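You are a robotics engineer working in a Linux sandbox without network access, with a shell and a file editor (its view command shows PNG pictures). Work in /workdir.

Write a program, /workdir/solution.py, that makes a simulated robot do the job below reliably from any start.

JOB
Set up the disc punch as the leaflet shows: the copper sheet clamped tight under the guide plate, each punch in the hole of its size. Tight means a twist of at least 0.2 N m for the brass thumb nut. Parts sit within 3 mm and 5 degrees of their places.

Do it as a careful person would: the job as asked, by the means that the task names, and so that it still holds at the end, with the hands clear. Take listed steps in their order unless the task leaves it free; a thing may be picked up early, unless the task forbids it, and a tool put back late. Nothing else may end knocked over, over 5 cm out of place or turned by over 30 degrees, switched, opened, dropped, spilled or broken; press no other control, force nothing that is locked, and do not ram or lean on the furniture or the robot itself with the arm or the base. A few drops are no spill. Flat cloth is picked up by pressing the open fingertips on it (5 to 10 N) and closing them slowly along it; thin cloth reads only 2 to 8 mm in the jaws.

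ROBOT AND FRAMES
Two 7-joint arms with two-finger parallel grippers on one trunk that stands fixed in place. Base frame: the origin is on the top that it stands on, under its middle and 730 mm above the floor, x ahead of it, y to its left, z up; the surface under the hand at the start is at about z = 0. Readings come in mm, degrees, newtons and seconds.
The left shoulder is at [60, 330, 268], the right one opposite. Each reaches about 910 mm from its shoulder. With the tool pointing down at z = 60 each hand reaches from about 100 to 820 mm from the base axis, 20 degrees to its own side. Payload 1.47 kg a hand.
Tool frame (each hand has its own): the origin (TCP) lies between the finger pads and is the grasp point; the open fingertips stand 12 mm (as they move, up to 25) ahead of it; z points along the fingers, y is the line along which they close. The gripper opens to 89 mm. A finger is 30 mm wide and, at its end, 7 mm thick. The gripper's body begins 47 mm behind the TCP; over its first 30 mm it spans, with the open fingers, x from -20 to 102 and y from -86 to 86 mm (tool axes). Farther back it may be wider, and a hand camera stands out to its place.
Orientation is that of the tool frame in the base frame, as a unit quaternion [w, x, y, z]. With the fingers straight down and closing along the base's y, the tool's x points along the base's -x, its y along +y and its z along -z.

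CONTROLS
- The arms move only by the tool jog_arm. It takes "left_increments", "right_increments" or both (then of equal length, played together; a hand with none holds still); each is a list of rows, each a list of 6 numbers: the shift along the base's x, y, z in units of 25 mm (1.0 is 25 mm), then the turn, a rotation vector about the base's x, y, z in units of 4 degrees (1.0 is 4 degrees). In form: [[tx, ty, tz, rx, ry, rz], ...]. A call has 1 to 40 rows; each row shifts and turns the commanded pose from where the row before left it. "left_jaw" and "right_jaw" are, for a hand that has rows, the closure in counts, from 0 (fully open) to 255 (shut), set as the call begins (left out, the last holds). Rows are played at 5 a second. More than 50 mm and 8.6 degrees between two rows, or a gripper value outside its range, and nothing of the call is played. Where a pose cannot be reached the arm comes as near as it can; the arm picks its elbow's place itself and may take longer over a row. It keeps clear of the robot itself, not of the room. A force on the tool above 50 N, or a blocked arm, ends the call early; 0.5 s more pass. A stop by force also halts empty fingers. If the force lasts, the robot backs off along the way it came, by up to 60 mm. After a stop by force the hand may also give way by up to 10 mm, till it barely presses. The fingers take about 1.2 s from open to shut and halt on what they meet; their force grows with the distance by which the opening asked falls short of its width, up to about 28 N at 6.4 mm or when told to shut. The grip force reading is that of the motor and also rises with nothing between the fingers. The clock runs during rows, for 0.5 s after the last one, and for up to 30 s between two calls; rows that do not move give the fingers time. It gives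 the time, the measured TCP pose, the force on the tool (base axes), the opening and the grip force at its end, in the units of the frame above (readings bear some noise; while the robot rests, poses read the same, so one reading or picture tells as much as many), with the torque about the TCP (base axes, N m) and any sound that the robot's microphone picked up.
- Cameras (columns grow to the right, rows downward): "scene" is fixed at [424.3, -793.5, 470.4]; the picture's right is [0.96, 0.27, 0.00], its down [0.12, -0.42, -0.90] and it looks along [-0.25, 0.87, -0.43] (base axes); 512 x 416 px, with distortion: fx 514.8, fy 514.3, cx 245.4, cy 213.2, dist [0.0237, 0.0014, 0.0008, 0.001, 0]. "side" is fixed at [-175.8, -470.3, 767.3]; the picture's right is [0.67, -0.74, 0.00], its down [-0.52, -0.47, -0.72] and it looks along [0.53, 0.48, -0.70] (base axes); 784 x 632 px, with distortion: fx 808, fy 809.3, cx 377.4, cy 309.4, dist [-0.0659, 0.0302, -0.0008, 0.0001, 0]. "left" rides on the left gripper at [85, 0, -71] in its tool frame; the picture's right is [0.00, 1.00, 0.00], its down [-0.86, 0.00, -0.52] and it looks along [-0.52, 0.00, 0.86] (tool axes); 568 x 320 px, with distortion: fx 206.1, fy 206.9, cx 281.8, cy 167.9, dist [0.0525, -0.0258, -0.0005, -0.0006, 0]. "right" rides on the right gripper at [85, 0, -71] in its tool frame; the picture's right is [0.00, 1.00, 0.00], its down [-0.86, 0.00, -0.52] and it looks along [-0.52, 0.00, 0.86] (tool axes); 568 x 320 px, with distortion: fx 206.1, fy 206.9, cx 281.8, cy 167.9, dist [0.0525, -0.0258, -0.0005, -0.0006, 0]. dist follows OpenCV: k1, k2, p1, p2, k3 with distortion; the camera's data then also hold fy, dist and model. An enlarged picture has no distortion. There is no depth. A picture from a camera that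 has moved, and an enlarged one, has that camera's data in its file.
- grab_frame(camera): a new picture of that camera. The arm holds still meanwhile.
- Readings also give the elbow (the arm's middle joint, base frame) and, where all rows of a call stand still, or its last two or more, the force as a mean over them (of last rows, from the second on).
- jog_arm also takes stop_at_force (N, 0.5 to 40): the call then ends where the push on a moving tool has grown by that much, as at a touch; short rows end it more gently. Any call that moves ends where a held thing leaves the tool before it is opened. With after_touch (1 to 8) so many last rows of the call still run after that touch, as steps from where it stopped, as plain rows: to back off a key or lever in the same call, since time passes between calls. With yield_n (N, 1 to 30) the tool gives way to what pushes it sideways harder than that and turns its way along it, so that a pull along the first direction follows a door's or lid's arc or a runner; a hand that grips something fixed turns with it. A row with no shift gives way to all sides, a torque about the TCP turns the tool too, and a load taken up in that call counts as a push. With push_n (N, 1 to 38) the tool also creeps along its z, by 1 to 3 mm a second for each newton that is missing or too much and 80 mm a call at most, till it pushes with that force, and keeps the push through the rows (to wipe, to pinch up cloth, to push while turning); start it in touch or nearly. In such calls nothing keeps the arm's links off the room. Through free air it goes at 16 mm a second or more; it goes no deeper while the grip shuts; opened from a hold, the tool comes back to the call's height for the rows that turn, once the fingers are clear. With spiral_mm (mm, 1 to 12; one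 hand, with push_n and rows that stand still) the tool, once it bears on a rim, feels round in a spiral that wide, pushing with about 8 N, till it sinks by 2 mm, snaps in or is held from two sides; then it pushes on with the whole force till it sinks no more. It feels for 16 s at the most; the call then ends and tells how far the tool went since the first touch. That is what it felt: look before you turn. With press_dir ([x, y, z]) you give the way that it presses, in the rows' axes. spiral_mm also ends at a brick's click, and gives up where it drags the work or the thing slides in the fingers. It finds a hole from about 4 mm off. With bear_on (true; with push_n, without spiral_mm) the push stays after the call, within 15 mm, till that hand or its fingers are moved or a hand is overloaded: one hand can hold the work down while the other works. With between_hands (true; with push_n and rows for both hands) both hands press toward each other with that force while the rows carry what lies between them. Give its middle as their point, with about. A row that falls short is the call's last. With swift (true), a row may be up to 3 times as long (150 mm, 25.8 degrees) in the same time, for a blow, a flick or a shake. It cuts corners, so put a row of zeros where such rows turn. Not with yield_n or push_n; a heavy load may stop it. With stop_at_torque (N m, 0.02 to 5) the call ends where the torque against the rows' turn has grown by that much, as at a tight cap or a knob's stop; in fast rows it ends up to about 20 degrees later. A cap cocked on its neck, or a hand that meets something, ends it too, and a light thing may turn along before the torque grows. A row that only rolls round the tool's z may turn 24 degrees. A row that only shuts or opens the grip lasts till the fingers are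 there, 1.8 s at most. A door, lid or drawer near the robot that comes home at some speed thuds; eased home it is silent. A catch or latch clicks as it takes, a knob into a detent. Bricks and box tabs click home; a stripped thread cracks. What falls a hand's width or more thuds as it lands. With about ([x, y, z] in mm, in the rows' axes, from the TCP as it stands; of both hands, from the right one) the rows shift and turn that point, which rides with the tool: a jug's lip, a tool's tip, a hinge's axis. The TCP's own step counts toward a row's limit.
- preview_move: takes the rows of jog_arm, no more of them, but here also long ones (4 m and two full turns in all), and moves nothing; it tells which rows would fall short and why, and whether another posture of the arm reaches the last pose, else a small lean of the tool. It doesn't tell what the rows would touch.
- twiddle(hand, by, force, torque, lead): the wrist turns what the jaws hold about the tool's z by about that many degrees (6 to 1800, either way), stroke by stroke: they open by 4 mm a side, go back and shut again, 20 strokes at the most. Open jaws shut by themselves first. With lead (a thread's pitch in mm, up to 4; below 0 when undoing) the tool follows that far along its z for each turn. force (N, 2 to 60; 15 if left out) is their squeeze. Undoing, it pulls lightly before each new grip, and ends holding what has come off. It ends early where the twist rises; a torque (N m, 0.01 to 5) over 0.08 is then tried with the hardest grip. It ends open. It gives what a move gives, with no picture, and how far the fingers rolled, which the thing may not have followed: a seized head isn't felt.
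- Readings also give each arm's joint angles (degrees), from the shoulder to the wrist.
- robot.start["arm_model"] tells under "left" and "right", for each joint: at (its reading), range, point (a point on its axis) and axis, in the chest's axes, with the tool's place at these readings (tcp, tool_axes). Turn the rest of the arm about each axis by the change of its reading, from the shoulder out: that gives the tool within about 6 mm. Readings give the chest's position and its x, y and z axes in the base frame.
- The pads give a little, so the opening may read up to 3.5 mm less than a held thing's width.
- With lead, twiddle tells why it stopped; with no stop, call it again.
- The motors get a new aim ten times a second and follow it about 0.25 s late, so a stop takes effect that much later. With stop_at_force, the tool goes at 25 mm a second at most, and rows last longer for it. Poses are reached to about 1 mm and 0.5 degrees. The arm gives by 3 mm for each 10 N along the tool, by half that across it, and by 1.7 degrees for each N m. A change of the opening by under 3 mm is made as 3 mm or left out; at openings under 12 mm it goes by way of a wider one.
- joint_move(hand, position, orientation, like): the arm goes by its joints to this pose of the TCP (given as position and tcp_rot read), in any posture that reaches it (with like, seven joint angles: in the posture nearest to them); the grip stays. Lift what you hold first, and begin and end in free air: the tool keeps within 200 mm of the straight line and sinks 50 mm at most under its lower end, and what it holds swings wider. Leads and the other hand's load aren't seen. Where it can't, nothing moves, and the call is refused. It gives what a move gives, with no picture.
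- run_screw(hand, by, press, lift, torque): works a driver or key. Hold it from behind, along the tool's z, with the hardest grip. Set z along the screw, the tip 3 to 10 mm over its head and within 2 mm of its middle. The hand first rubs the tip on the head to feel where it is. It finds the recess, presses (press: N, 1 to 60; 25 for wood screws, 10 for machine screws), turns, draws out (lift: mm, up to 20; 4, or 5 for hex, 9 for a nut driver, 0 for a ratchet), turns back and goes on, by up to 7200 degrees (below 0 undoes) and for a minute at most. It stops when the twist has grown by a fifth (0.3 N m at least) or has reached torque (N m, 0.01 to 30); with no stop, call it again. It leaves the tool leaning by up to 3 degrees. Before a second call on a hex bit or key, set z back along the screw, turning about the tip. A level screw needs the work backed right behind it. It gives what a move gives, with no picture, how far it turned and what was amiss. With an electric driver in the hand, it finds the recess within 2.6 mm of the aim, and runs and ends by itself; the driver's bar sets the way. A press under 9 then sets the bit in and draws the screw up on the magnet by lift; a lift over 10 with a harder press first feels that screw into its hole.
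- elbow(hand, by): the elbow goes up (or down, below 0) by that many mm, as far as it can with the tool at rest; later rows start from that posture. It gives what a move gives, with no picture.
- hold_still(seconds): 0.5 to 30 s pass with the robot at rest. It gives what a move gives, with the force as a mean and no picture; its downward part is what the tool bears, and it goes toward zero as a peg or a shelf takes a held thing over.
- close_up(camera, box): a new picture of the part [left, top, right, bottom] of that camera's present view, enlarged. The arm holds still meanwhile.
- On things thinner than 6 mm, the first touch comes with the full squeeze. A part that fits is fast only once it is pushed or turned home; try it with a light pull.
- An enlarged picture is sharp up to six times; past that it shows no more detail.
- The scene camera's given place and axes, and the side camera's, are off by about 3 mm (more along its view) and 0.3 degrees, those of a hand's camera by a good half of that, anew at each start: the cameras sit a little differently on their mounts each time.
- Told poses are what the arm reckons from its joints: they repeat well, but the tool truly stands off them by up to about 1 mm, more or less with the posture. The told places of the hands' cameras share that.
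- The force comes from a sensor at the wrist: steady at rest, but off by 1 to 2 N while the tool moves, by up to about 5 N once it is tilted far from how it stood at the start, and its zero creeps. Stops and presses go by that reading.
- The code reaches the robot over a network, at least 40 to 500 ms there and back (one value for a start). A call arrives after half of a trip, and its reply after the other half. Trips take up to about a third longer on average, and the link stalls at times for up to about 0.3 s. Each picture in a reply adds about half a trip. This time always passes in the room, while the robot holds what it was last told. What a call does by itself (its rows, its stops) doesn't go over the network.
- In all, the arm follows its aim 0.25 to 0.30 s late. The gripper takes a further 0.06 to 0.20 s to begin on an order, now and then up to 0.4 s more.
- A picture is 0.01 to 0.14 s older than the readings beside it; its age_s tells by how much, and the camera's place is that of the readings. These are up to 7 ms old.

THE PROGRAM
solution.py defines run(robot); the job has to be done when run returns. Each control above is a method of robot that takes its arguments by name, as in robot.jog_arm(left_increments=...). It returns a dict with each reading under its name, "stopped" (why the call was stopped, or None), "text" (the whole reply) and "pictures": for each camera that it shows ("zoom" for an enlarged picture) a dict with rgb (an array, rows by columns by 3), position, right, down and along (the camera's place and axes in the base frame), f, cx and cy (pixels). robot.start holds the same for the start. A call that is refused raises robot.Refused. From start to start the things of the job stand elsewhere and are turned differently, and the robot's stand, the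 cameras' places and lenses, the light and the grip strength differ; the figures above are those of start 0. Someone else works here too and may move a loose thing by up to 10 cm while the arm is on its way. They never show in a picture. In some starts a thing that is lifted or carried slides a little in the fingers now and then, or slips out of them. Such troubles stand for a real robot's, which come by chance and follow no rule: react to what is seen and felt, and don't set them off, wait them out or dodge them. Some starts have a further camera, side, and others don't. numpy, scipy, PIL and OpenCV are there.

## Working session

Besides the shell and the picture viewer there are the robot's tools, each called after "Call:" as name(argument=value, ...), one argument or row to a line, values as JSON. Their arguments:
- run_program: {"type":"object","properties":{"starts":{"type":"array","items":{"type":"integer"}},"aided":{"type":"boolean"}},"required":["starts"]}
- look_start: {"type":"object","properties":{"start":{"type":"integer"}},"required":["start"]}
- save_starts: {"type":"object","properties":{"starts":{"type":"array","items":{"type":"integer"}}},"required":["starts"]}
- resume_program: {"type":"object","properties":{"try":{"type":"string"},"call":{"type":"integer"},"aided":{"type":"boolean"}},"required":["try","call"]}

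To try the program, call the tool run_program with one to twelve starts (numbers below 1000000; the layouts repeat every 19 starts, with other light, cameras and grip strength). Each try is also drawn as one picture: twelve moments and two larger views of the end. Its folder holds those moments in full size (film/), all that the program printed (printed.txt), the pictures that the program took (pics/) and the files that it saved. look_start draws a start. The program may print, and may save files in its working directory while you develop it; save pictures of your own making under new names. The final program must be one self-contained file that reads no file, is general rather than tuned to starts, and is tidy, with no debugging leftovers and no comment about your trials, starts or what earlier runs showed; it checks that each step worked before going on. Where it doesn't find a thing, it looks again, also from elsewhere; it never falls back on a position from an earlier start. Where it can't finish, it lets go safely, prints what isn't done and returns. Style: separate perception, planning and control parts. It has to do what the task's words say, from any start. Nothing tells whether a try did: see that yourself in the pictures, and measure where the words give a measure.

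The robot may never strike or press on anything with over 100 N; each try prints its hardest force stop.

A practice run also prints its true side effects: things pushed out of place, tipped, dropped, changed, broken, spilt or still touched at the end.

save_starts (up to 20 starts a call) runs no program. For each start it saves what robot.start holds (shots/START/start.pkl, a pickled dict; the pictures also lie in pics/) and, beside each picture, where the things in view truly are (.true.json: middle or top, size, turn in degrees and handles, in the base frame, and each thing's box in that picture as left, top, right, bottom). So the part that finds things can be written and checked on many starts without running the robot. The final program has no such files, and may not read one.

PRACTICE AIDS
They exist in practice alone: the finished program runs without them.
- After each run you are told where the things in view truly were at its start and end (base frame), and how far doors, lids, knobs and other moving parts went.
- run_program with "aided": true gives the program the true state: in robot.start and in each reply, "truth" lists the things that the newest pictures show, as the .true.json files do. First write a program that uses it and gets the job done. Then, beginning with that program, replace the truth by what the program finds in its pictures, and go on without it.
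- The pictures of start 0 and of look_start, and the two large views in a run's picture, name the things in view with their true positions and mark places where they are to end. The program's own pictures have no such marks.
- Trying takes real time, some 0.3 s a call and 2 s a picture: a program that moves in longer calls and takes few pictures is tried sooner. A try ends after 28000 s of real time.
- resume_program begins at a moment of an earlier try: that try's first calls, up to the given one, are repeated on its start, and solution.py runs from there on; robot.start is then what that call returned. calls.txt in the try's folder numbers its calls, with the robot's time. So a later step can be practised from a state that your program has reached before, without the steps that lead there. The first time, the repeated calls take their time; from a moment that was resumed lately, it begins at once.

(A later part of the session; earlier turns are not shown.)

Call:
run_program(
  starts=[70,71,72,73,74,75,76,77,78,79,80,81],
)

```text
start 70: the program ran to its end; ended at 1320 s after 470 calls; force stops 0; side effects: none; picture: runs/061_start70/film.png
truly, at the start (base frame, mm): copper sheet middle [132.0, 65.0, 17.0], turned -79.0 degrees; guide plate middle [230.0, 84.0, 21.0], turned -79.0 degrees; ten millimetre punch middle [265.0, -342.0, 35.0], turned -66.0 degrees; twelve millimetre punch middle [295.0, -407.0, 35.0], turned -66.0 degrees; fourteen millimetre punch middle [280.0, -374.0, 35.0], turned -66.0 degrees; sixteen millimetre punch middle [120.0, -261.0, 30.0], turned -62.0 degrees; nineteen millimetre punch middle [172.0, -446.0, 30.0], turned -130.0 degrees; twenty-two millimetre punch middle [165.0, -205.0, 30.0], turned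 80.0 degrees; twenty-five millimetre punch middle [337.0, -67.0, 30.0], turned -170.0 degrees; brass thumb nut middle [39.0, -98.0, 9.0], turned -167.0 degrees; brass thumb nut middle [163.0, -127.0, 9.0], turned 96.0 degrees; punch leaflet middle [482.0, -148.0, 133.0], turned -90.0 degrees; punch stand middle [295.0, -348.0, 10.0], turned -66.0 degrees; blue t-shirt middle [238.0, -648.0, 27.0], its own corners (two of the hem, then the upper outer ends) [[287.0, -593.0, 39.0], [288.0, -744.0, 6.0], [142.0, -663.0, 5.0], [270.0, -574.0, 31.0]], the middle of its top edge [283.0, -582.0, 6.0], 25% lying open; plate rest middle [181.0, 75.0, 8.0], turned -79.0 degrees; shirt tray middle [140.0, -656.0, 20.0], turned -90.0 degrees
truly, at the end (base frame, mm): copper sheet middle [268.0, -148.0, 27.0], turned -90.0 degrees; guide plate middle [268.0, -148.0, 33.0], turned -90.0 degrees; ten millimetre punch middle [252.0, -107.0, 57.0], turned -92.0 degrees; twelve millimetre punch middle [251.0, -133.0, 57.0], turned 88.0 degrees; fourteen millimetre punch middle [252.0, -160.0, 57.0], turned 141.0 degrees; sixteen millimetre punch middle [251.0, -189.0, 57.0], turned 24.0 degrees; nineteen millimetre punch middle [279.0, -110.0, 57.0], turned 6.0 degrees; twenty-two millimetre punch middle [280.0, -145.0, 57.0], turned 119.0 degrees; twenty-five millimetre punch middle [279.0, -184.0, 57.0], turned -139.0 degrees; brass thumb nut middle [268.0, -214.0, 47.0], turned -150.0 degrees; brass thumb nut middle [268.0, -82.0, 47.0], turned 55.0 degrees; pendant bar middle [293.0, 588.0, 53.0], turned -90.0 degrees; pendant bar middle [293.0, 636.0, 53.0], turned -90.0 degrees; blue t-shirt middle [238.0, -648.0, 27.0], its own corners (two of the hem, then the upper outer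 ends) [[287.0, -593.0, 39.0], [288.0, -744.0, 6.0], [142.0, -663.0, 5.0], [270.0, -574.0, 31.0]], the middle of its top edge [283.0, -582.0, 6.0], 25% lying open; findings block middle [293.0, 612.0, 12.0], turned -90.0 degrees; pendant leaflet middle [482.0, 447.0, 133.0], turned -90.0 degrees
The disc punch is set up.

start 71: the program ran to its end; ended at 1345 s after 492 calls; force stops 0; side effects: none; picture: runs/061_start71/film.png
truly, at the start (base frame, mm): copper sheet middle [307.0, 224.0, 17.0], turned -101.0 degrees; guide plate middle [406.0, 206.0, 21.0], turned -101.0 degrees; ten millimetre punch middle [370.0, -251.0, 35.0], turned -87.0 degrees; twelve millimetre punch middle [374.0, -323.0, 35.0], turned -87.0 degrees; fourteen millimetre punch middle [372.0, -287.0, 35.0], turned -87.0 degrees; sixteen millimetre punch middle [516.0, -260.0, 30.0], turned -34.0 degrees; nineteen millimetre punch middle [571.0, -226.0, 30.0], turned -73.0 degrees; twenty-two millimetre punch middle [185.0, -230.0, 30.0], turned 70.0 degrees; twenty-five millimetre punch middle [283.0, -189.0, 30.0], turned 135.0 degrees; brass thumb nut middle [294.0, 46.0, 9.0], turned 150.0 degrees; brass thumb nut middle [299.0, -328.0, 9.0], turned -55.0 degrees; punch leaflet middle [572.0, 42.0, 133.0], turned -89.0 degrees; punch stand middle [395.0, -268.0, 10.0], turned -87.0 degrees; plate rest middle [357.0, 215.0, 8.0], turned -101.0 degrees; blue t-shirt middle [388.0, -548.0, 27.0], its own corners (two of the hem, then the upper outer ends) [[437.0, -493.0, 39.0], [438.0, -644.0, 6.0], [292.0, -563.0, 5.0], [420.0, -474.0, 31.0]], the middle of its top edge [433.0, -482.0, 6.0], 25% lying open; shirt tray middle [290.0, -556.0, 20.0], turned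 -90.0 degrees
truly, at the end (base frame, mm): copper sheet middle [418.0, -48.0, 27.0], turned -90.0 degrees; guide plate middle [418.0, -48.0, 33.0], turned -90.0 degrees; ten millimetre punch middle [402.0, -8.0, 57.0], turned -146.0 degrees; twelve millimetre punch middle [402.0, -33.0, 57.0], turned -163.0 degrees; fourteen millimetre punch middle [402.0, -60.0, 57.0], turned -34.0 degrees; sixteen millimetre punch middle [402.0, -89.0, 57.0], turned -27.0 degrees; nineteen millimetre punch middle [430.0, -10.0, 57.0], turned 126.0 degrees; twenty-two millimetre punch middle [429.0, -45.0, 57.0], turned 121.0 degrees; twenty-five millimetre punch middle [429.0, -84.0, 57.0], turned 177.0 degrees; brass thumb nut middle [418.0, 18.0, 47.0], turned 102.0 degrees; brass thumb nut middle [418.0, -114.0, 47.0], turned -76.0 degrees; purple t-shirt middle [197.0, -565.0, 24.0], its own corners (two of the hem, then the upper outer ends) [[152.0, -543.0, 5.0], [184.0, -547.0, 6.0], [135.0, -534.0, 7.0], [227.0, -619.0, 5.0]], the middle of its top edge [204.0, -496.0, 6.0], 28% lying open; shirt tray middle [290.0, -556.0, 20.0], turned -90.0 degrees; blue t-shirt middle [388.0, -548.0, 27.0], its own corners (two of the hem, then the upper outer ends) [[437.0, -493.0, 39.0], [438.0, -644.0, 6.0], [292.0, -563.0, 5.0], [420.0, -474.0, 31.0]], the middle of its top edge [433.0, -482.0, 6.0], 25% lying open; gold end ball middle [294.0, 484.0, 7.0], turned -90.0 degrees; black drum bead middle [300.0, 408.0, 7.0], turned -90.0 degrees
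The disc punch is set up.

start 72: the program ran to its end; ended at 1269 s after 484 calls; force stops 0; side effects: none; picture: runs/061_start72/film.png
truly, at the start (base frame, mm): copper sheet middle [240.0, 156.0, 17.0], turned -89.0 degrees; guide plate middle [340.0, 158.0, 21.0], turned -89.0 degrees; ten millimetre punch middle [368.0, -248.0, 35.0], turned -88.0 degrees; twelve millimetre punch middle [370.0, -319.0, 35.0], turned -88.0 degrees; fourteen millimetre punch middle [369.0, -283.0, 35.0], turned -88.0 degrees; sixteen millimetre punch middle [241.0, 5.0, 30.0], turned 178.0 degrees; nineteen millimetre punch middle [198.0, -351.0, 30.0], turned 131.0 degrees; twenty-two millimetre punch middle [477.0, -177.0, 30.0], turned 83.0 degrees; twenty-five millimetre punch middle [479.0, -310.0, 30.0], turned 180.0 degrees; brass thumb nut middle [342.0, 27.0, 9.0], turned 106.0 degrees; brass thumb nut middle [255.0, -330.0, 9.0], turned 86.0 degrees; blue t-shirt middle [388.0, -548.0, 27.0], its own corners (two of the hem, then the upper outer ends) [[437.0, -493.0, 39.0], [438.0, -644.0, 6.0], [292.0, -563.0, 5.0], [420.0, -474.0, 31.0]], the middle of its top edge [433.0, -482.0, 6.0], 25% lying open; shirt tray middle [290.0, -556.0, 20.0], turned -90.0 degrees; purple t-shirt middle [197.0, -565.0, 24.0], its own corners (two of the hem, then the upper outer ends) [[152.0, -543.0, 5.0], [184.0, -547.0, 6.0], [135.0, -534.0, 7.0], [227.0, -619.0, 5.0]], the middle of its top edge [204.0, -496.0, 6.0], 28% lying open; punch leaflet middle [632.0, -48.0, 133.0], turned -90.0 degrees; punch stand middle [392.0, -265.0, 10.0], turned -88.0 degrees
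truly, at the end (base frame, mm): copper sheet middle [418.0, -48.0, 27.0], turned -90.0 degrees; guide plate middle [418.0, -48.0, 33.0], turned -90.0 degrees; ten millimetre punch middle [402.0, -8.0, 57.0], turned -146.0 degrees; twelve millimetre punch middle [401.0, -34.0, 57.0], turned -164.0 degrees; fourteen millimetre punch middle [402.0, -61.0, 57.0], turned 159.0 degrees; sixteen millimetre punch middle [402.0, -89.0, 57.0], turned 134.0 degrees; nineteen millimetre punch middle [429.0, -10.0, 57.0], turned -130.0 degrees; twenty-two millimetre punch middle [429.0, -45.0, 57.0], turned 139.0 degrees; twenty-five millimetre punch middle [429.0, -85.0, 57.0], turned -107.0 degrees; brass thumb nut middle [418.0, 18.0, 47.0], turned 23.0 degrees; brass thumb nut middle [418.0, -114.0, 47.0], turned 34.0 degrees; purple t-shirt middle [197.0, -565.0, 24.0], its own corners (two of the hem, then the upper outer ends) [[152.0, -543.0, 5.0], [184.0, -547.0, 6.0], [135.0, -534.0, 7.0], [227.0, -619.0, 5.0]], the middle of its top edge [204.0, -496.0, 6.0], 28% lying open; shirt tray middle [290.0, -556.0, 20.0], turned -90.0 degrees; gold end ball middle [290.0, 542.0, 7.0], turned -90.0 degrees; blue t-shirt middle [388.0, -548.0, 27.0], its own corners (two of the hem, then the upper outer ends) [[437.0, -493.0, 39.0], [438.0, -644.0, 6.0], [292.0, -563.0, 5.0], [420.0, -474.0, 31.0]], the middle of its top edge [433.0, -482.0, 6.0], 25% lying open; gold end ball middle [294.0, 484.0, 7.0], turned -90.0 degrees
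The disc punch is set up.

start 73: the program ran to its end; ended at 1724 s after 755 calls; force stops 0; side effects: none; picture: runs/061_start73/film.png
truly, at the start (base frame, mm): copper sheet middle [360.0, 147.0, 17.0], turned -94.0 degrees; guide plate middle [460.0, 141.0, 21.0], turned -94.0 degrees; ten millimetre punch middle [426.0, -315.0, 35.0], turned -81.0 degrees; twelve millimetre punch middle [437.0, -387.0, 35.0], turned -81.0 degrees; fourteen millimetre punch middle [431.0, -351.0, 35.0], turned -81.0 degrees; sixteen millimetre punch middle [403.0, 27.0, 30.0], turned 29.0 degrees; nineteen millimetre punch middle [366.0, -354.0, 30.0], turned -123.0 degrees; twenty-two millimetre punch middle [316.0, 22.0, 30.0], turned 13.0 degrees; twenty-five millimetre punch middle [183.0, -91.0, 30.0], turned -66.0 degrees; brass thumb nut middle [253.0, -165.0, 9.0], turned -140.0 degrees; brass thumb nut middle [295.0, -40.0, 9.0], turned 150.0 degrees; punch leaflet middle [632.0, -98.0, 133.0], turned -90.0 degrees; plate rest middle [410.0, 144.0, 8.0], turned -94.0 degrees; punch stand middle [452.0, -329.0, 10.0], turned -81.0 degrees; blue t-shirt middle [388.0, -598.0, 27.0], its own corners (two of the hem, then the upper outer ends) [[437.0, -543.0, 39.0], [438.0, -694.0, 6.0], [292.0, -613.0, 5.0], [420.0, -524.0, 31.0]], the middle of its top edge [433.0, -532.0, 6.0], 25% lying open; blue barrel bead middle [425.0, 303.0, 9.0], turned -90.0 degrees
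truly, at the end (base frame, mm): copper sheet middle [418.0, -98.0, 27.0], turned -90.0 degrees; guide plate middle [418.0, -99.0, 33.0], turned -90.0 degrees; ten millimetre punch middle [402.0, -58.0, 57.0], turned -129.0 degrees; twelve millimetre punch middle [402.0, -84.0, 57.0], turned -73.0 degrees; fourteen millimetre punch middle [402.0, -111.0, 57.0], turned -34.0 degrees; sixteen millimetre punch middle [402.0, -139.0, 57.0], turned -63.0 degrees; nineteen millimetre punch middle [430.0, -61.0, 57.0], turned -12.0 degrees; twenty-two millimetre punch middle [430.0, -96.0, 57.0], turned 48.0 degrees; twenty-five millimetre punch middle [429.0, -135.0, 57.0], turned 54.0 degrees; brass thumb nut middle [418.0, -164.0, 47.0], turned -174.0 degrees; brass thumb nut middle [418.0, -32.0, 47.0], turned 92.0 degrees; purple t-shirt middle [197.0, -615.0, 24.0], its own corners (two of the hem, then the upper outer ends) [[152.0, -593.0, 5.0], [184.0, -597.0, 6.0], [135.0, -584.0, 7.0], [227.0, -669.0, 5.0]], the middle of its top edge [204.0, -546.0, 6.0], 28% lying open; shirt tray middle [290.0, -606.0, 20.0], turned -90.0 degrees; gold end ball middle [290.0, 492.0, 7.0], turned -90.0 degrees; blue t-shirt middle [388.0, -598.0, 27.0], its own corners (two of the hem, then the upper outer ends) [[437.0, -543.0, 39.0], [438.0, -694.0, 6.0], [292.0, -613.0, 5.0], [420.0, -524.0, 31.0]], the middle of its top edge [433.0, -532.0, 6.0], 25% lying open; gold end ball middle [294.0, 434.0, 7.0], turned -90.0 degrees
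Setback: the 25 mm punch left the fingers.
Setback: the 25 mm punch left the fingers.
Setback: the 25 mm punch left the fingers.
The disc punch is set up.

start 74: the program ran to its end; ended at 1453 s after 545 calls; force stops 0; side effects: none; picture: runs/061_start74/film.png
truly, at the start (base frame, mm): copper sheet middle [309.0, 145.0, 17.0], turned -73.0 degrees; guide plate middle [405.0, 173.0, 21.0], turned -73.0 degrees; ten millimetre punch middle [347.0, -252.0, 35.0], turned -85.0 degrees; twelve millimetre punch middle [354.0, -324.0, 35.0], turned -85.0 degrees; fourteen millimetre punch middle [350.0, -288.0, 35.0], turned -85.0 degrees; sixteen millimetre punch middle [311.0, -38.0, 30.0], turned -60.0 degrees; nineteen millimetre punch middle [464.0, -197.0, 30.0], turned 123.0 degrees; twenty-two millimetre punch middle [331.0, 21.0, 30.0], turned -158.0 degrees; twenty-five millimetre punch middle [320.0, -107.0, 30.0], turned -41.0 degrees; brass thumb nut middle [132.0, 50.0, 9.0], turned -108.0 degrees; brass thumb nut middle [229.0, -254.0, 9.0], turned 35.0 degrees; punch leaflet middle [597.0, -107.0, 133.0], turned -92.0 degrees; blue t-shirt middle [388.0, -548.0, 27.0], its own corners (two of the hem, then the upper outer ends) [[437.0, -493.0, 39.0], [438.0, -644.0, 6.0], [292.0, -563.0, 5.0], [420.0, -474.0, 31.0]], the middle of its top edge [433.0, -482.0, 6.0], 25% lying open; punch stand middle [373.0, -268.0, 10.0], turned -85.0 degrees; plate rest middle [357.0, 159.0, 8.0], turned -73.0 degrees; shirt tray middle [290.0, -556.0, 20.0], turned -90.0 degrees
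truly, at the end (base frame, mm): copper sheet middle [418.0, -48.0, 27.0], turned -90.0 degrees; guide plate middle [418.0, -48.0, 33.0], turned -90.0 degrees; ten millimetre punch middle [402.0, -8.0, 57.0], turned -145.0 degrees; twelve millimetre punch middle [402.0, -33.0, 57.0], turned -160.0 degrees; fourteen millimetre punch middle [402.0, -60.0, 57.0], turned -33.0 degrees; sixteen millimetre punch middle [402.0, -89.0, 57.0], turned -93.0 degrees; nineteen millimetre punch middle [429.0, -10.0, 57.0], turned 180.0 degrees; twenty-two millimetre punch middle [429.0, -45.0, 57.0], turned -123.0 degrees; twenty-five millimetre punch middle [429.0, -84.0, 57.0], turned -22.0 degrees; brass thumb nut middle [418.0, 18.0, 47.0], turned -137.0 degrees; brass thumb nut middle [418.0, -114.0, 47.0], turned 3.0 degrees; purple t-shirt middle [197.0, -565.0, 24.0], its own corners (two of the hem, then the upper outer ends) [[152.0, -543.0, 5.0], [184.0, -547.0, 6.0], [135.0, -534.0, 7.0], [227.0, -619.0, 5.0]], the middle of its top edge [204.0, -496.0, 6.0], 28% lying open; shirt tray middle [290.0, -556.0, 20.0], turned -90.0 degrees; gold end ball middle [290.0, 542.0, 7.0], turned -90.0 degrees; blue t-shirt middle [388.0, -548.0, 27.0], its own corners (two of the hem, then the upper outer ends) [[437.0, -493.0, 39.0], [438.0, -644.0, 6.0], [292.0, -563.0, 5.0], [420.0, -474.0, 31.0]], the middle of its top edge [433.0, -482.0, 6.0], 25% lying open; gold end ball middle [294.0, 484.0, 7.0], turned -90.0 degrees
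Setback: the thumb nut is no longer where it was.
The disc punch is set up.

start 75: the program ran to its end; ended at 2028 s after 813 calls; force stops 0; side effects: none; picture: runs/061_start75/film.png
truly, at the start (base frame, mm): copper sheet middle [335.0, 125.0, 17.0], turned -94.0 degrees; guide plate middle [434.0, 117.0, 21.0], turned -94.0 degrees; ten millimetre punch middle [313.0, -216.0, 35.0], turned -102.0 degrees; twelve millimetre punch middle [299.0, -286.0, 35.0], turned -102.0 degrees; fourteen millimetre punch middle [306.0, -251.0, 35.0], turned -102.0 degrees; sixteen millimetre punch middle [205.0, -341.0, 30.0], turned -39.0 degrees; nineteen millimetre punch middle [498.0, -364.0, 30.0], turned -112.0 degrees; twenty-two millimetre punch middle [556.0, -335.0, 30.0], turned -67.0 degrees; twenty-five millimetre punch middle [369.0, -75.0, 30.0], turned 113.0 degrees; brass thumb nut middle [273.0, -45.0, 9.0], turned 20.0 degrees; brass thumb nut middle [134.0, 22.0, 9.0], turned -59.0 degrees; punch leaflet middle [609.0, 1.0, 133.0], turned -97.0 degrees; plate rest middle [385.0, 121.0, 8.0], turned -94.0 degrees; punch stand middle [333.0, -238.0, 10.0], turned -102.0 degrees; blue t-shirt middle [388.0, -548.0, 27.0], its own corners (two of the hem, then the upper outer ends) [[437.0, -493.0, 39.0], [438.0, -644.0, 6.0], [292.0, -563.0, 5.0], [420.0, -474.0, 31.0]], the middle of its top edge [433.0, -482.0, 6.0], 25% lying open; shirt tray middle [290.0, -556.0, 20.0], turned -90.0 degrees
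truly, at the end (base frame, mm): copper sheet middle [418.0, -49.0, 27.0], turned -90.0 degrees; guide plate middle [418.0, -48.0, 33.0], turned -90.0 degrees; ten millimetre punch middle [402.0, -7.0, 57.0], turned -171.0 degrees; twelve millimetre punch middle [402.0, -33.0, 57.0], turned -173.0 degrees; fourteen millimetre punch middle [402.0, -60.0, 57.0], turned 151.0 degrees; sixteen millimetre punch middle [402.0, -89.0, 57.0], turned -34.0 degrees; nineteen millimetre punch middle [430.0, -10.0, 57.0], turned -2.0 degrees; twenty-two millimetre punch middle [430.0, -45.0, 57.0], turned 32.0 degrees; twenty-five millimetre punch middle [429.0, -85.0, 57.0], turned 147.0 degrees; brass thumb nut middle [418.0, 18.0, 47.0], turned -36.0 degrees; brass thumb nut middle [418.0, -114.0, 47.0], turned -170.0 degrees; purple t-shirt middle [197.0, -565.0, 24.0], its own corners (two of the hem, then the upper outer ends) [[152.0, -543.0, 5.0], [184.0, -547.0, 6.0], [135.0, -534.0, 7.0], [227.0, -619.0, 5.0]], the middle of its top edge [204.0, -496.0, 6.0], 28% lying open; shirt tray middle [290.0, -556.0, 20.0], turned -90.0 degrees; blue t-shirt middle [388.0, -548.0, 27.0], its own corners (two of the hem, then the upper outer ends) [[437.0, -493.0, 39.0], [438.0, -644.0, 6.0], [292.0, -563.0, 5.0], [420.0, -474.0, 31.0]], the middle of its top edge [433.0, -482.0, 6.0], 25% lying open; gold end ball middle [294.0, 484.0, 7.0], turned -90.0 degrees; black drum bead middle [300.0, 408.0, 7.0], turned -90.0 degrees
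Setback: the copper sheet left the fingers.
Setback: the copper sheet left the fingers.
The disc punch is set up.

start 76: the program ran to its end; ended at 1434 s after 511 calls; force stops 0; side effects: none; picture: runs/061_start76/film.png
truly, at the start (base frame, mm): copper sheet middle [225.0, 176.0, 17.0], turned -111.0 degrees; guide plate middle [318.0, 140.0, 21.0], turned -111.0 degrees; ten millimetre punch middle [283.0, -295.0, 35.0], turned -102.0 degrees; twelve millimetre punch middle [267.0, -365.0, 35.0], turned -102.0 degrees; fourteen millimetre punch middle [275.0, -330.0, 35.0], turned -102.0 degrees; sixteen millimetre punch middle [199.0, -30.0, 30.0], turned -5.0 degrees; nineteen millimetre punch middle [227.0, -77.0, 30.0], turned -67.0 degrees; twenty-two millimetre punch middle [349.0, 20.0, 30.0], turned -137.0 degrees; twenty-five millimetre punch middle [402.0, -153.0, 30.0], turned 17.0 degrees; brass thumb nut middle [244.0, 17.0, 9.0], turned 138.0 degrees; brass thumb nut middle [402.0, 156.0, 9.0], turned -3.0 degrees; punch leaflet middle [532.0, -98.0, 133.0], turned -90.0 degrees; punch stand middle [302.0, -318.0, 10.0], turned -102.0 degrees; blue t-shirt middle [288.0, -598.0, 27.0], its own corners (two of the hem, then the upper outer ends) [[337.0, -543.0, 39.0], [338.0, -694.0, 6.0], [192.0, -613.0, 5.0], [320.0, -524.0, 31.0]], the middle of its top edge [333.0, -532.0, 6.0], 25% lying open; plate rest middle [271.0, 158.0, 8.0], turned -111.0 degrees; blue barrel bead middle [325.0, 303.0, 9.0], turned -90.0 degrees
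truly, at the end (base frame, mm): copper sheet middle [319.0, -98.0, 27.0], turned -90.0 degrees; guide plate middle [318.0, -98.0, 33.0], turned -90.0 degrees; ten millimetre punch middle [302.0, -58.0, 57.0], turned 24.0 degrees; twelve millimetre punch middle [302.0, -83.0, 57.0], turned 49.0 degrees; fourteen millimetre punch middle [301.0, -110.0, 57.0], turned -12.0 degrees; sixteen millimetre punch middle [302.0, -139.0, 57.0], turned -85.0 degrees; nineteen millimetre punch middle [329.0, -61.0, 57.0], turned -79.0 degrees; twenty-two millimetre punch middle [329.0, -96.0, 57.0], turned -133.0 degrees; twenty-five millimetre punch middle [329.0, -134.0, 57.0], turned 35.0 degrees; brass thumb nut middle [318.0, -32.0, 47.0], turned 127.0 degrees; brass thumb nut middle [318.0, -164.0, 47.0], turned -87.0 degrees; blue t-shirt middle [288.0, -598.0, 27.0], its own corners (two of the hem, then the upper outer ends) [[337.0, -543.0, 39.0], [338.0, -694.0, 6.0], [192.0, -613.0, 5.0], [320.0, -524.0, 31.0]], the middle of its top edge [333.0, -532.0, 6.0], 25% lying open; pendant bar middle [343.0, 638.0, 53.0], turned -90.0 degrees; pendant bar middle [343.0, 686.0, 53.0], turned -90.0 degrees; shirt tray middle [190.0, -606.0, 20.0], turned -90.0 degrees; gold end ball middle [190.0, 492.0, 7.0], turned -90.0 degrees
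The disc punch is set up.

start 77: the program ran to its end; ended at 1258 s after 478 calls; force stops 0; side effects: none; picture: runs/061_start77/film.png
truly, at the start (base frame, mm): copper sheet middle [279.0, 186.0, 17.0], turned -88.0 degrees; guide plate middle [379.0, 189.0, 21.0], turned -88.0 degrees; ten millimetre punch middle [334.0, -222.0, 35.0], turned -82.0 degrees; twelve millimetre punch middle [344.0, -294.0, 35.0], turned -82.0 degrees; fourteen millimetre punch middle [339.0, -258.0, 35.0], turned -82.0 degrees; sixteen millimetre punch middle [195.0, -148.0, 30.0], turned 14.0 degrees; nineteen millimetre punch middle [190.0, -101.0, 30.0], turned -153.0 degrees; twenty-two millimetre punch middle [253.0, -241.0, 30.0], turned -147.0 degrees; twenty-five millimetre punch middle [211.0, -55.0, 30.0], turned 80.0 degrees; brass thumb nut middle [226.0, 41.0, 9.0], turned 95.0 degrees; brass thumb nut middle [397.0, -117.0, 9.0], turned 32.0 degrees; punch leaflet middle [532.0, -48.0, 133.0], turned -90.0 degrees; punch stand middle [360.0, -237.0, 10.0], turned -82.0 degrees; plate rest middle [329.0, 188.0, 8.0], turned -88.0 degrees; blue t-shirt middle [288.0, -548.0, 27.0], its own corners (two of the hem, then the upper outer ends) [[337.0, -493.0, 39.0], [338.0, -644.0, 6.0], [192.0, -563.0, 5.0], [320.0, -474.0, 31.0]], the middle of its top edge [333.0, -482.0, 6.0], 25% lying open
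truly, at the end (base frame, mm): copper sheet middle [318.0, -49.0, 27.0], turned -90.0 degrees; guide plate middle [318.0, -48.0, 33.0], turned -90.0 degrees; ten millimetre punch middle [302.0, -8.0, 57.0], turned 31.0 degrees; twelve millimetre punch middle [302.0, -33.0, 57.0], turned 76.0 degrees; fourteen millimetre punch middle [302.0, -60.0, 57.0], turned 158.0 degrees; sixteen millimetre punch middle [302.0, -89.0, 57.0], turned -25.0 degrees; nineteen millimetre punch middle [330.0, -11.0, 57.0], turned -153.0 degrees; twenty-two millimetre punch middle [330.0, -46.0, 57.0], turned -82.0 degrees; twenty-five millimetre punch middle [330.0, -84.0, 57.0], turned 94.0 degrees; brass thumb nut middle [318.0, 18.0, 47.0], turned 70.0 degrees; brass thumb nut middle [318.0, -114.0, 47.0], turned -83.0 degrees; blue t-shirt middle [288.0, -548.0, 27.0], its own corners (two of the hem, then the upper outer ends) [[337.0, -493.0, 39.0], [338.0, -644.0, 6.0], [192.0, -563.0, 5.0], [320.0, -474.0, 31.0]], the middle of its top edge [333.0, -482.0, 6.0], 25% lying open; shirt tray middle [190.0, -556.0, 20.0], turned -90.0 degrees; purple t-shirt middle [97.0, -565.0, 24.0], its own corners (two of the hem, then the upper outer ends) [[52.0, -543.0, 5.0], [84.0, -547.0, 6.0], [35.0, -534.0, 7.0], [127.0, -619.0, 5.0]], the middle of its top edge [104.0, -496.0, 6.0], 28% lying open; pendant leaflet middle [531.0, 547.0, 133.0], turned -90.0 degrees; findings block middle [343.0, 712.0, 12.0], turned -90.0 degrees
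The disc punch is set up.

start 78: the program ran to its end; ended at 2028 s after 872 calls; force stops 0; side effects: none; picture: runs/061_start78/film.png
truly, at the start (base frame, mm): copper sheet middle [275.0, 139.0, 17.0], turned -101.0 degrees; guide plate middle [373.0, 120.0, 21.0], turned -101.0 degrees; ten millimetre punch middle [230.0, -246.0, 35.0], turned -88.0 degrees; twelve millimetre punch middle [232.0, -318.0, 35.0], turned -88.0 degrees; fourteen millimetre punch middle [231.0, -282.0, 35.0], turned -88.0 degrees; sixteen millimetre punch middle [391.0, -69.0, 30.0], turned -53.0 degrees; nineteen millimetre punch middle [104.0, -183.0, 30.0], turned 70.0 degrees; twenty-two millimetre punch middle [202.0, -60.0, 30.0], turned -33.0 degrees; twenty-five millimetre punch middle [387.0, -118.0, 30.0], turned 84.0 degrees; brass thumb nut middle [395.0, -261.0, 9.0], turned -96.0 degrees; brass thumb nut middle [71.0, 73.0, 9.0], turned 17.0 degrees; punch leaflet middle [532.0, -48.0, 133.0], turned -90.0 degrees; plate rest middle [324.0, 129.0, 8.0], turned -101.0 degrees; punch stand middle [254.0, -263.0, 10.0], turned -88.0 degrees; blue t-shirt middle [288.0, -548.0, 27.0], its own corners (two of the hem, then the upper outer ends) [[336.0, -493.0, 39.0], [338.0, -644.0, 6.0], [192.0, -563.0, 5.0], [319.0, -474.0, 31.0]], the middle of its top edge [333.0, -482.0, 6.0], 25% lying open; shirt tray middle [190.0, -556.0, 20.0], turned -90.0 degrees
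truly, at the end (base frame, mm): copper sheet middle [318.0, -49.0, 27.0], turned -90.0 degrees; guide plate middle [318.0, -48.0, 33.0], turned -90.0 degrees; ten millimetre punch middle [302.0, -8.0, 57.0], turned -145.0 degrees; twelve millimetre punch middle [302.0, -33.0, 57.0], turned 31.0 degrees; fourteen millimetre punch middle [301.0, -60.0, 57.0], turned 121.0 degrees; sixteen millimetre punch middle [301.0, -88.0, 57.0], turned -116.0 degrees; nineteen millimetre punch middle [329.0, -10.0, 57.0], turned 86.0 degrees; twenty-two millimetre punch middle [329.0, -46.0, 57.0], turned -50.0 degrees; twenty-five millimetre punch middle [329.0, -84.0, 57.0], turned 126.0 degrees; brass thumb nut middle [318.0, -114.0, 47.0], turned 51.0 degrees; brass thumb nut middle [318.0, 18.0, 47.0], turned -85.0 degrees; blue t-shirt middle [288.0, -548.0, 27.0], its own corners (two of the hem, then the upper outer ends) [[336.0, -493.0, 39.0], [338.0, -644.0, 6.0], [192.0, -563.0, 5.0], [319.0, -474.0, 31.0]], the middle of its top edge [333.0, -482.0, 6.0], 25% lying open; shirt tray middle [190.0, -556.0, 20.0], turned -90.0 degrees; pendant bar middle [343.0, 688.0, 53.0], turned -90.0 degrees; gold end ball middle [194.0, 484.0, 7.0], turned -90.0 degrees; purple t-shirt middle [96.0, -565.0, 24.0], its own corners (two of the hem, then the upper outer ends) [[52.0, -543.0, 5.0], [84.0, -547.0, 6.0], [34.0, -534.0, 7.0], [127.0, -619.0, 5.0]], the middle of its top edge [104.0, -496.0, 6.0], 28% lying open
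Setback: the thumb nut left the fingers.
Setback: the 16 mm punch left the fingers.
The disc punch is set up.

start 79: the program ran to its end; ended at 1284 s after 475 calls; force stops 0; side effects: none; picture: runs/061_start79/film.png
truly, at the start (base frame, mm): copper sheet middle [241.0, 154.0, 17.0], turned -81.0 degrees; guide plate middle [340.0, 169.0, 21.0], turned -81.0 degrees; ten millimetre punch middle [306.0, -236.0, 35.0], turned -90.0 degrees; twelve millimetre punch middle [305.0, -308.0, 35.0], turned -90.0 degrees; fourteen millimetre punch middle [305.0, -272.0, 35.0], turned -90.0 degrees; sixteen millimetre punch middle [491.0, -50.0, 30.0], turned -68.0 degrees; nineteen millimetre punch middle [461.0, -317.0, 30.0], turned 74.0 degrees; twenty-two millimetre punch middle [219.0, -71.0, 30.0], turned 69.0 degrees; twenty-five millimetre punch middle [340.0, -70.0, 30.0], turned -126.0 degrees; brass thumb nut middle [193.0, -285.0, 9.0], turned 133.0 degrees; brass thumb nut middle [343.0, 37.0, 9.0], turned -120.0 degrees; punch stand middle [329.0, -254.0, 10.0], turned -90.0 degrees; plate rest middle [291.0, 162.0, 8.0], turned -81.0 degrees; blue t-shirt middle [388.0, -548.0, 27.0], its own corners (two of the hem, then the upper outer ends) [[437.0, -493.0, 39.0], [438.0, -644.0, 6.0], [292.0, -563.0, 5.0], [420.0, -474.0, 31.0]], the middle of its top edge [433.0, -482.0, 6.0], 25% lying open; punch leaflet middle [622.0, -133.0, 133.0], turned -89.0 degrees; shirt tray middle [290.0, -556.0, 20.0], turned -90.0 degrees
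truly, at the end (base frame, mm): copper sheet middle [418.0, -49.0, 27.0], turned -90.0 degrees; guide plate middle [418.0, -48.0, 33.0], turned -90.0 degrees; ten millimetre punch middle [402.0, -8.0, 57.0], turned -157.0 degrees; twelve millimetre punch middle [402.0, -33.0, 57.0], turned -170.0 degrees; fourteen millimetre punch middle [402.0, -61.0, 57.0], turned 152.0 degrees; sixteen millimetre punch middle [402.0, -89.0, 57.0], turned -56.0 degrees; nineteen millimetre punch middle [429.0, -10.0, 57.0], turned 177.0 degrees; twenty-two millimetre punch middle [430.0, -45.0, 57.0], turned 101.0 degrees; twenty-five millimetre punch middle [429.0, -84.0, 57.0], turned -79.0 degrees; brass thumb nut middle [418.0, -114.0, 47.0], turned 48.0 degrees; brass thumb nut middle [418.0, 18.0, 47.0], turned 154.0 degrees; purple t-shirt middle [197.0, -565.0, 24.0], its own corners (two of the hem, then the upper outer ends) [[152.0, -543.0, 5.0], [184.0, -547.0, 6.0], [135.0, -534.0, 7.0], [227.0, -619.0, 5.0]], the middle of its top edge [204.0, -496.0, 6.0], 28% lying open; shirt tray middle [290.0, -556.0, 20.0], turned -90.0 degrees; gold end ball middle [290.0, 542.0, 7.0], turned -90.0 degrees; blue t-shirt middle [388.0, -548.0, 27.0], its own corners (two of the hem, then the upper outer ends) [[437.0, -493.0, 39.0], [438.0, -644.0, 6.0], [292.0, -563.0, 5.0], [420.0, -474.0, 31.0]], the middle of its top edge [433.0, -482.0, 6.0], 25% lying open; gold end ball middle [294.0, 484.0, 7.0], turned -90.0 degrees
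The disc punch is set up.

start 80: the program ran to its end; ended at 1695 s after 508 calls; force stops 0; side effects: none; picture: runs/061_start80/film.png
truly, at the start (base frame, mm): copper sheet middle [184.0, 202.0, 17.0], turned -122.0 degrees; guide plate middle [269.0, 150.0, 21.0], turned -122.0 degrees; ten millimetre punch middle [297.0, -272.0, 35.0], turned -80.0 degrees; twelve millimetre punch middle [310.0, -342.0, 35.0], turned -80.0 degrees; fourteen millimetre punch middle [304.0, -307.0, 35.0], turned -80.0 degrees; sixteen millimetre punch middle [173.0, 54.0, 30.0], turned -75.0 degrees; nineteen millimetre punch middle [400.0, -65.0, 30.0], turned -77.0 degrees; twenty-two millimetre punch middle [104.0, -28.0, 30.0], turned -32.0 degrees; twenty-five millimetre punch middle [197.0, -126.0, 30.0], turned 25.0 degrees; brass thumb nut middle [134.0, -108.0, 9.0], turned -103.0 degrees; brass thumb nut middle [377.0, 81.0, 9.0], turned -116.0 degrees; punch leaflet middle [531.0, -32.0, 133.0], turned -91.0 degrees; punch stand middle [324.0, -285.0, 10.0], turned -80.0 degrees; plate rest middle [227.0, 176.0, 8.0], turned -122.0 degrees; blue t-shirt middle [288.0, -548.0, 27.0], its own corners (two of the hem, then the upper outer ends) [[337.0, -493.0, 39.0], [338.0, -644.0, 6.0], [192.0, -563.0, 5.0], [320.0, -474.0, 31.0]], the middle of its top edge [333.0, -482.0, 6.0], 25% lying open; blue barrel bead middle [325.0, 353.0, 9.0], turned -90.0 degrees
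truly, at the end (base frame, mm): copper sheet middle [318.0, -49.0, 27.0], turned 91.0 degrees; guide plate middle [318.0, -48.0, 33.0], turned -90.0 degrees; ten millimetre punch middle [302.0, -7.0, 57.0], turned 41.0 degrees; twelve millimetre punch middle [302.0, -33.0, 57.0], turned 73.0 degrees; fourteen millimetre punch middle [302.0, -60.0, 57.0], turned -40.0 degrees; sixteen millimetre punch middle [302.0, -89.0, 57.0], turned -22.0 degrees; nineteen millimetre punch middle [330.0, -10.0, 57.0], turned -9.0 degrees; twenty-two millimetre punch middle [330.0, -45.0, 57.0], turned -99.0 degrees; twenty-five millimetre punch middle [329.0, -84.0, 57.0], turned 47.0 degrees; brass thumb nut middle [318.0, -114.0, 47.0], turned -62.0 degrees; brass thumb nut middle [318.0, 18.0, 47.0], turned -167.0 degrees; blue t-shirt middle [288.0, -548.0, 27.0], its own corners (two of the hem, then the upper outer ends) [[337.0, -493.0, 39.0], [338.0, -644.0, 6.0], [192.0, -563.0, 5.0], [320.0, -474.0, 31.0]], the middle of its top edge [333.0, -482.0, 6.0], 25% lying open; shirt tray middle [190.0, -556.0, 20.0], turned -90.0 degrees; gold end ball middle [190.0, 542.0, 7.0], turned -90.0 degrees; pendant bar middle [343.0, 688.0, 53.0], turned -90.0 degrees; gold end ball middle [194.0, 484.0, 7.0], turned -90.0 degrees
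The disc punch is set up.

start 81: the program ran to its end; ended at 1278 s after 475 calls; force stops 0; side effects: none; picture: runs/061_start81/film.png
truly, at the start (base frame, mm): copper sheet middle [304.0, 188.0, 17.0], turned -66.0 degrees; guide plate middle [396.0, 228.0, 21.0], turned -66.0 degrees; ten millimetre punch middle [354.0, -245.0, 35.0], turned -90.0 degrees; twelve millimetre punch middle [354.0, -317.0, 35.0], turned -90.0 degrees; fourteen millimetre punch middle [354.0, -281.0, 35.0], turned -90.0 degrees; sixteen millimetre punch middle [445.0, -188.0, 30.0], turned 110.0 degrees; nineteen millimetre punch middle [268.0, -110.0, 30.0], turned 3.0 degrees; twenty-two millimetre punch middle [343.0, -70.0, 30.0], turned 108.0 degrees; twenty-five millimetre punch middle [227.0, -175.0, 30.0], turned 171.0 degrees; brass thumb nut middle [243.0, -242.0, 9.0], turned -173.0 degrees; brass thumb nut middle [330.0, -21.0, 9.0], turned 75.0 degrees; punch leaflet middle [580.0, -134.0, 133.0], turned -86.0 degrees; punch stand middle [378.0, -263.0, 10.0], turned -90.0 degrees; blue t-shirt middle [388.0, -548.0, 27.0], its own corners (two of the hem, then the upper outer ends) [[437.0, -493.0, 39.0], [438.0, -644.0, 6.0], [292.0, -563.0, 5.0], [420.0, -474.0, 31.0]], the middle of its top edge [433.0, -482.0, 6.0], 25% lying open; shirt tray middle [290.0, -556.0, 20.0], turned -90.0 degrees; plate rest middle [350.0, 208.0, 8.0], turned -66.0 degrees
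truly, at the end (base frame, mm): copper sheet middle [417.0, -48.0, 27.0], turned -90.0 degrees; guide plate middle [418.0, -48.0, 33.0], turned -90.0 degrees; ten millimetre punch middle [402.0, -8.0, 57.0], turned -151.0 degrees; twelve millimetre punch middle [402.0, -33.0, 57.0], turned -168.0 degrees; fourteen millimetre punch middle [402.0, -61.0, 57.0], turned 155.0 degrees; sixteen millimetre punch middle [402.0, -89.0, 57.0], turned 74.0 degrees; nineteen millimetre punch middle [430.0, -10.0, 57.0], turned -13.0 degrees; twenty-two millimetre punch middle [430.0, -45.0, 57.0], turned 170.0 degrees; twenty-five millimetre punch middle [430.0, -84.0, 57.0], turned -157.0 degrees; brass thumb nut middle [418.0, -114.0, 47.0], turned 45.0 degrees; brass thumb nut middle [418.0, 18.0, 47.0], turned 35.0 degrees; purple t-shirt middle [197.0, -565.0, 24.0], its own corners (two of the hem, then the upper outer ends) [[152.0, -543.0, 5.0], [184.0, -547.0, 6.0], [135.0, -534.0, 7.0], [227.0, -619.0, 5.0]], the middle of its top edge [204.0, -496.0, 6.0], 28% lying open; shirt tray middle [290.0, -556.0, 20.0], turned -90.0 degrees; blue t-shirt middle [388.0, -548.0, 27.0], its own corners (two of the hem, then the upper outer ends) [[437.0, -493.0, 39.0], [438.0, -644.0, 6.0], [292.0, -563.0, 5.0], [420.0, -474.0, 31.0]], the middle of its top edge [433.0, -482.0, 6.0], 25% lying open; gold end ball middle [294.0, 484.0, 7.0], turned -90.0 degrees; black drum bead middle [300.0, 408.0, 7.0], turned -90.0 degrees
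The disc punch is set up.
```

```bash
cd /workdir; ls runs/061_start70/film | tail -4; python - <<'EOF'
import cv2, numpy as np, glob
ims=[]
for s in range(70,82):
    f=sorted(glob.glob(f'/workdir/runs/061_start{s}/pics/*.png'))[-1]
    im=cv2.resize(cv2.imread(f),(330,300)); cv2.putText(im,str(s),(5,22),0,0.8,(0,0,255),2); ims.append(im)
cv2.imwrite('/workdir/v/end061.png',np.vstack([np.hstack(ims[i:i+4]) for i in (0,4,8)]))
EOF
cat dev/t_sheet.py; python dev/t_sheet.py 2>&1 | tail -22; sed -n '/^def onward_cost/,/^def plan_picks/p' src/40_plan.py; sed -n 66,100p runs/061_start80/calls.txt | tr '\n' ';'
```

```text
08_750s.png
09_942s.png
10_1227s.png
11_1320s.png
__name__='x'
exec(open('/workdir/dev/t_loop.py').read())
exec(open('/workdir/src/60_job.py').read().split('def field_of_view')[0])
import os
if not os.path.exists('/tmp/snaps.pkl'):
    S={}
    for f in sorted(glob.glob('/workdir/runs/0[2-5]*/log.pkl'))[::-1]:
        n=int(f.split('start')[1].split('/')[0])%19
        if n in S: continue
        L=pickle.load(open(f,'rb'))
        if isinstance(L,dict) and L.get('snaps'):
            c=min(L['snaps'])
            if not L['snaps'][c]['done'] and len(L['snaps'][c]['loose'])==11: S[n]=(dict(snaps=L['snaps'],leaflet=L['leaflet']),c)
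    pickle.dump(S,open('/tmp/snaps.pkl','wb'))
S=pickle.load(open('/tmp/snaps.pkl','rb'))
for n in sorted(S):
    sc=scene_at(*S[n]); part=next(p for p in sc.loose if p.shape is SHEET); seat=sc.die.pose@pose(STEPS[0].place); out=[]
    for h,t,o in itertools.islice(plan_picks(sc,part,seat),3):
        ld=Load.taken(part,t); pl=placements(sc,h,ld,seat,(0,180),part)
        out.append(f"{h[0]} h{tool_angles(t)[0]:.0f} p{tool_angles(t)[1]:.0f} "+','.join(f"{wrapped(tool_angles(x)[0]-tool_angles(t)[0]):.0f}:{c:.1f}" for c,x in pl))
    print(n,' | '.join(out),flush=True)
0 l h70 p0 20:2.5,-160:8.8 | l h70 p-15 20:2.8,-160:8.2 | l h70 p0 20:2.5,-160:8.8
1 l h95 p-0 -5:1.9,175:9.2 | r h-85 p-0 -5:2.0,175:8.9 | l h95 p-0 -5:1.9,175:9.2
2 r h-100 p0 10:2.1,-170:8.7 | l h80 p0 10:2.1,-170:9.0 | r h-100 p0 10:3.5,-170:10.1
3 l h100 p0 -10:2.3,170:8.9 | r h-80 p-0 -10:2.3,170:8.6 | r h100 p0 -10:3.3,170:7.7
4 l h60 p-25 30:3.6,-150:7.2 | l h60 p-25 30:6.3,-150:7.2 | l h60 p-25 30:2.7,-150:6.8
5 l h115 p-0 -25:3.1,155:8.6 | l h115 p15 -25:2.7 | r h-65 p-0 -25:3.1,155:8.3
7 l h65 p-0 25:2.6,-155:8.2 | r h-115 p0 25:2.6,-155:7.9 | l h65 p-0 25:2.6,-155:8.2
8 l h95 p-15 -5:1.9,175:8.5 | l h95 p-15 -5:1.9,175:8.5 | l h95 p-25 -5:2.3,175:8.0
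9 l h110 p0 -20:2.5,160:8.3 | r h-70 p-0 -20:2.5,160:8.1 | l h110 p0 -20:2.5,160:8.3
10 l h115 p-0 -25:2.7,155:8.3 | r h-65 p-0 -25:2.7,155:8.0 | r h-65 p15 -25:2.9
11 l h100 p-15 -10:2.1,170:8.6 | l h100 p-25 -10:2.2,170:7.9 | l h100 p-15 -10:2.1,170:8.6
12 l h90 p0 0:1.8,-180:9.4 | r h-90 p0 0:1.8,-180:9.0 | l h90 p0 0:1.8,-180:9.4
13 l h100 p0 -10:2.1,170:9.5 | r h-80 p-0 -10:2.1,170:8.5 | l h100 p0 -10:2.1,170:9.5
14 l h80 p0 10:2.1,-170:8.7 | r h-100 p0 10:2.1,-170:8.4 | l h80 p0 10:2.1,-170:8.7
16 l h85 p-0 5:2.3,-175:9.3 | r h-95 p-0 5:2.0,-175:8.4 | l h85 p-0 5:2.3,-175:9.3
17 l h105 p0 -15:2.3,165:8.5 | r h-75 p0 -15:2.3,165:8.2 | l h105 p0 -15:2.3,165:8.5
18 l h85 p-0 5:3.2,-175:10.1 | r h-95 p-0 5:3.2,-175:9.8 | l h-95 p-0 5:4.4,-175:8.9
def onward_cost(scene, hand, part, tool, seat):
    """What it takes to bring a part to its seat once it is held like this."""
    load = Load.taken(part, tool)
    angle = lean(part, tool)
    if angle < STEEP_PITCH + 3:
        direct = placements(scene, hand, load, seat, symmetries(part.shape), part)
        if direct and tilt_of(part.pose) < 30:
            return direct[0][0]
        if direct or next(set_downs(scene, hand, load, True, part), None) is not None:
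            return 12 + angle / 10
    if isinstance(part.shape, Slab) and angle < 90:
        return np.inf
    laid = (target @ inverse(load.grip) for target in on_its_sides(part.shape, np.zeros(3)))
    can_lie = any(points_down(tool) and clears_table(tool, load.width) for tool in laid)
    return 30 + abs(angle - 90) / 10 if can_lie else np.inf


def plan_picks(scene, part, seat):
66 148.7 s close_up;67 154.9 s preview_move;68 162.3 s jog_arm;69 162.7 s close_up;70 163.4 s preview_move;71 166.5 s jog_arm;72 167.0 s close_up;73 167.6 s preview_move;74 171.2 s jog_arm;75 171.6 s close_up;76 174.3 s jog_arm;77 174.7 s preview_move;78 179.3 s jog_arm;79 179.8 s close_up;80 182.0 s jog_arm;81 183.4 s jog_arm;82 185.2 s jog_arm;83 194.1 s jog_arm;84 196.5 s jog_arm;85 198.7 s jog_arm;86 201.9 s jog_arm;87 203.9 s jog_arm;88 204.4 s preview_move;89 212.8 s jog_arm;90 213.2 s close_up;91 214.1 s preview_move;92 216.3 s jog_arm;93 216.7 s close_up;94 217.7 s close_up;95 219.3 s jog_arm;96 220.7 s jog_arm;97 222.1 s jog_arm;98 223.5 s jog_arm;99 230.6 s jog_arm;100 232.6 s jog_arm;
```

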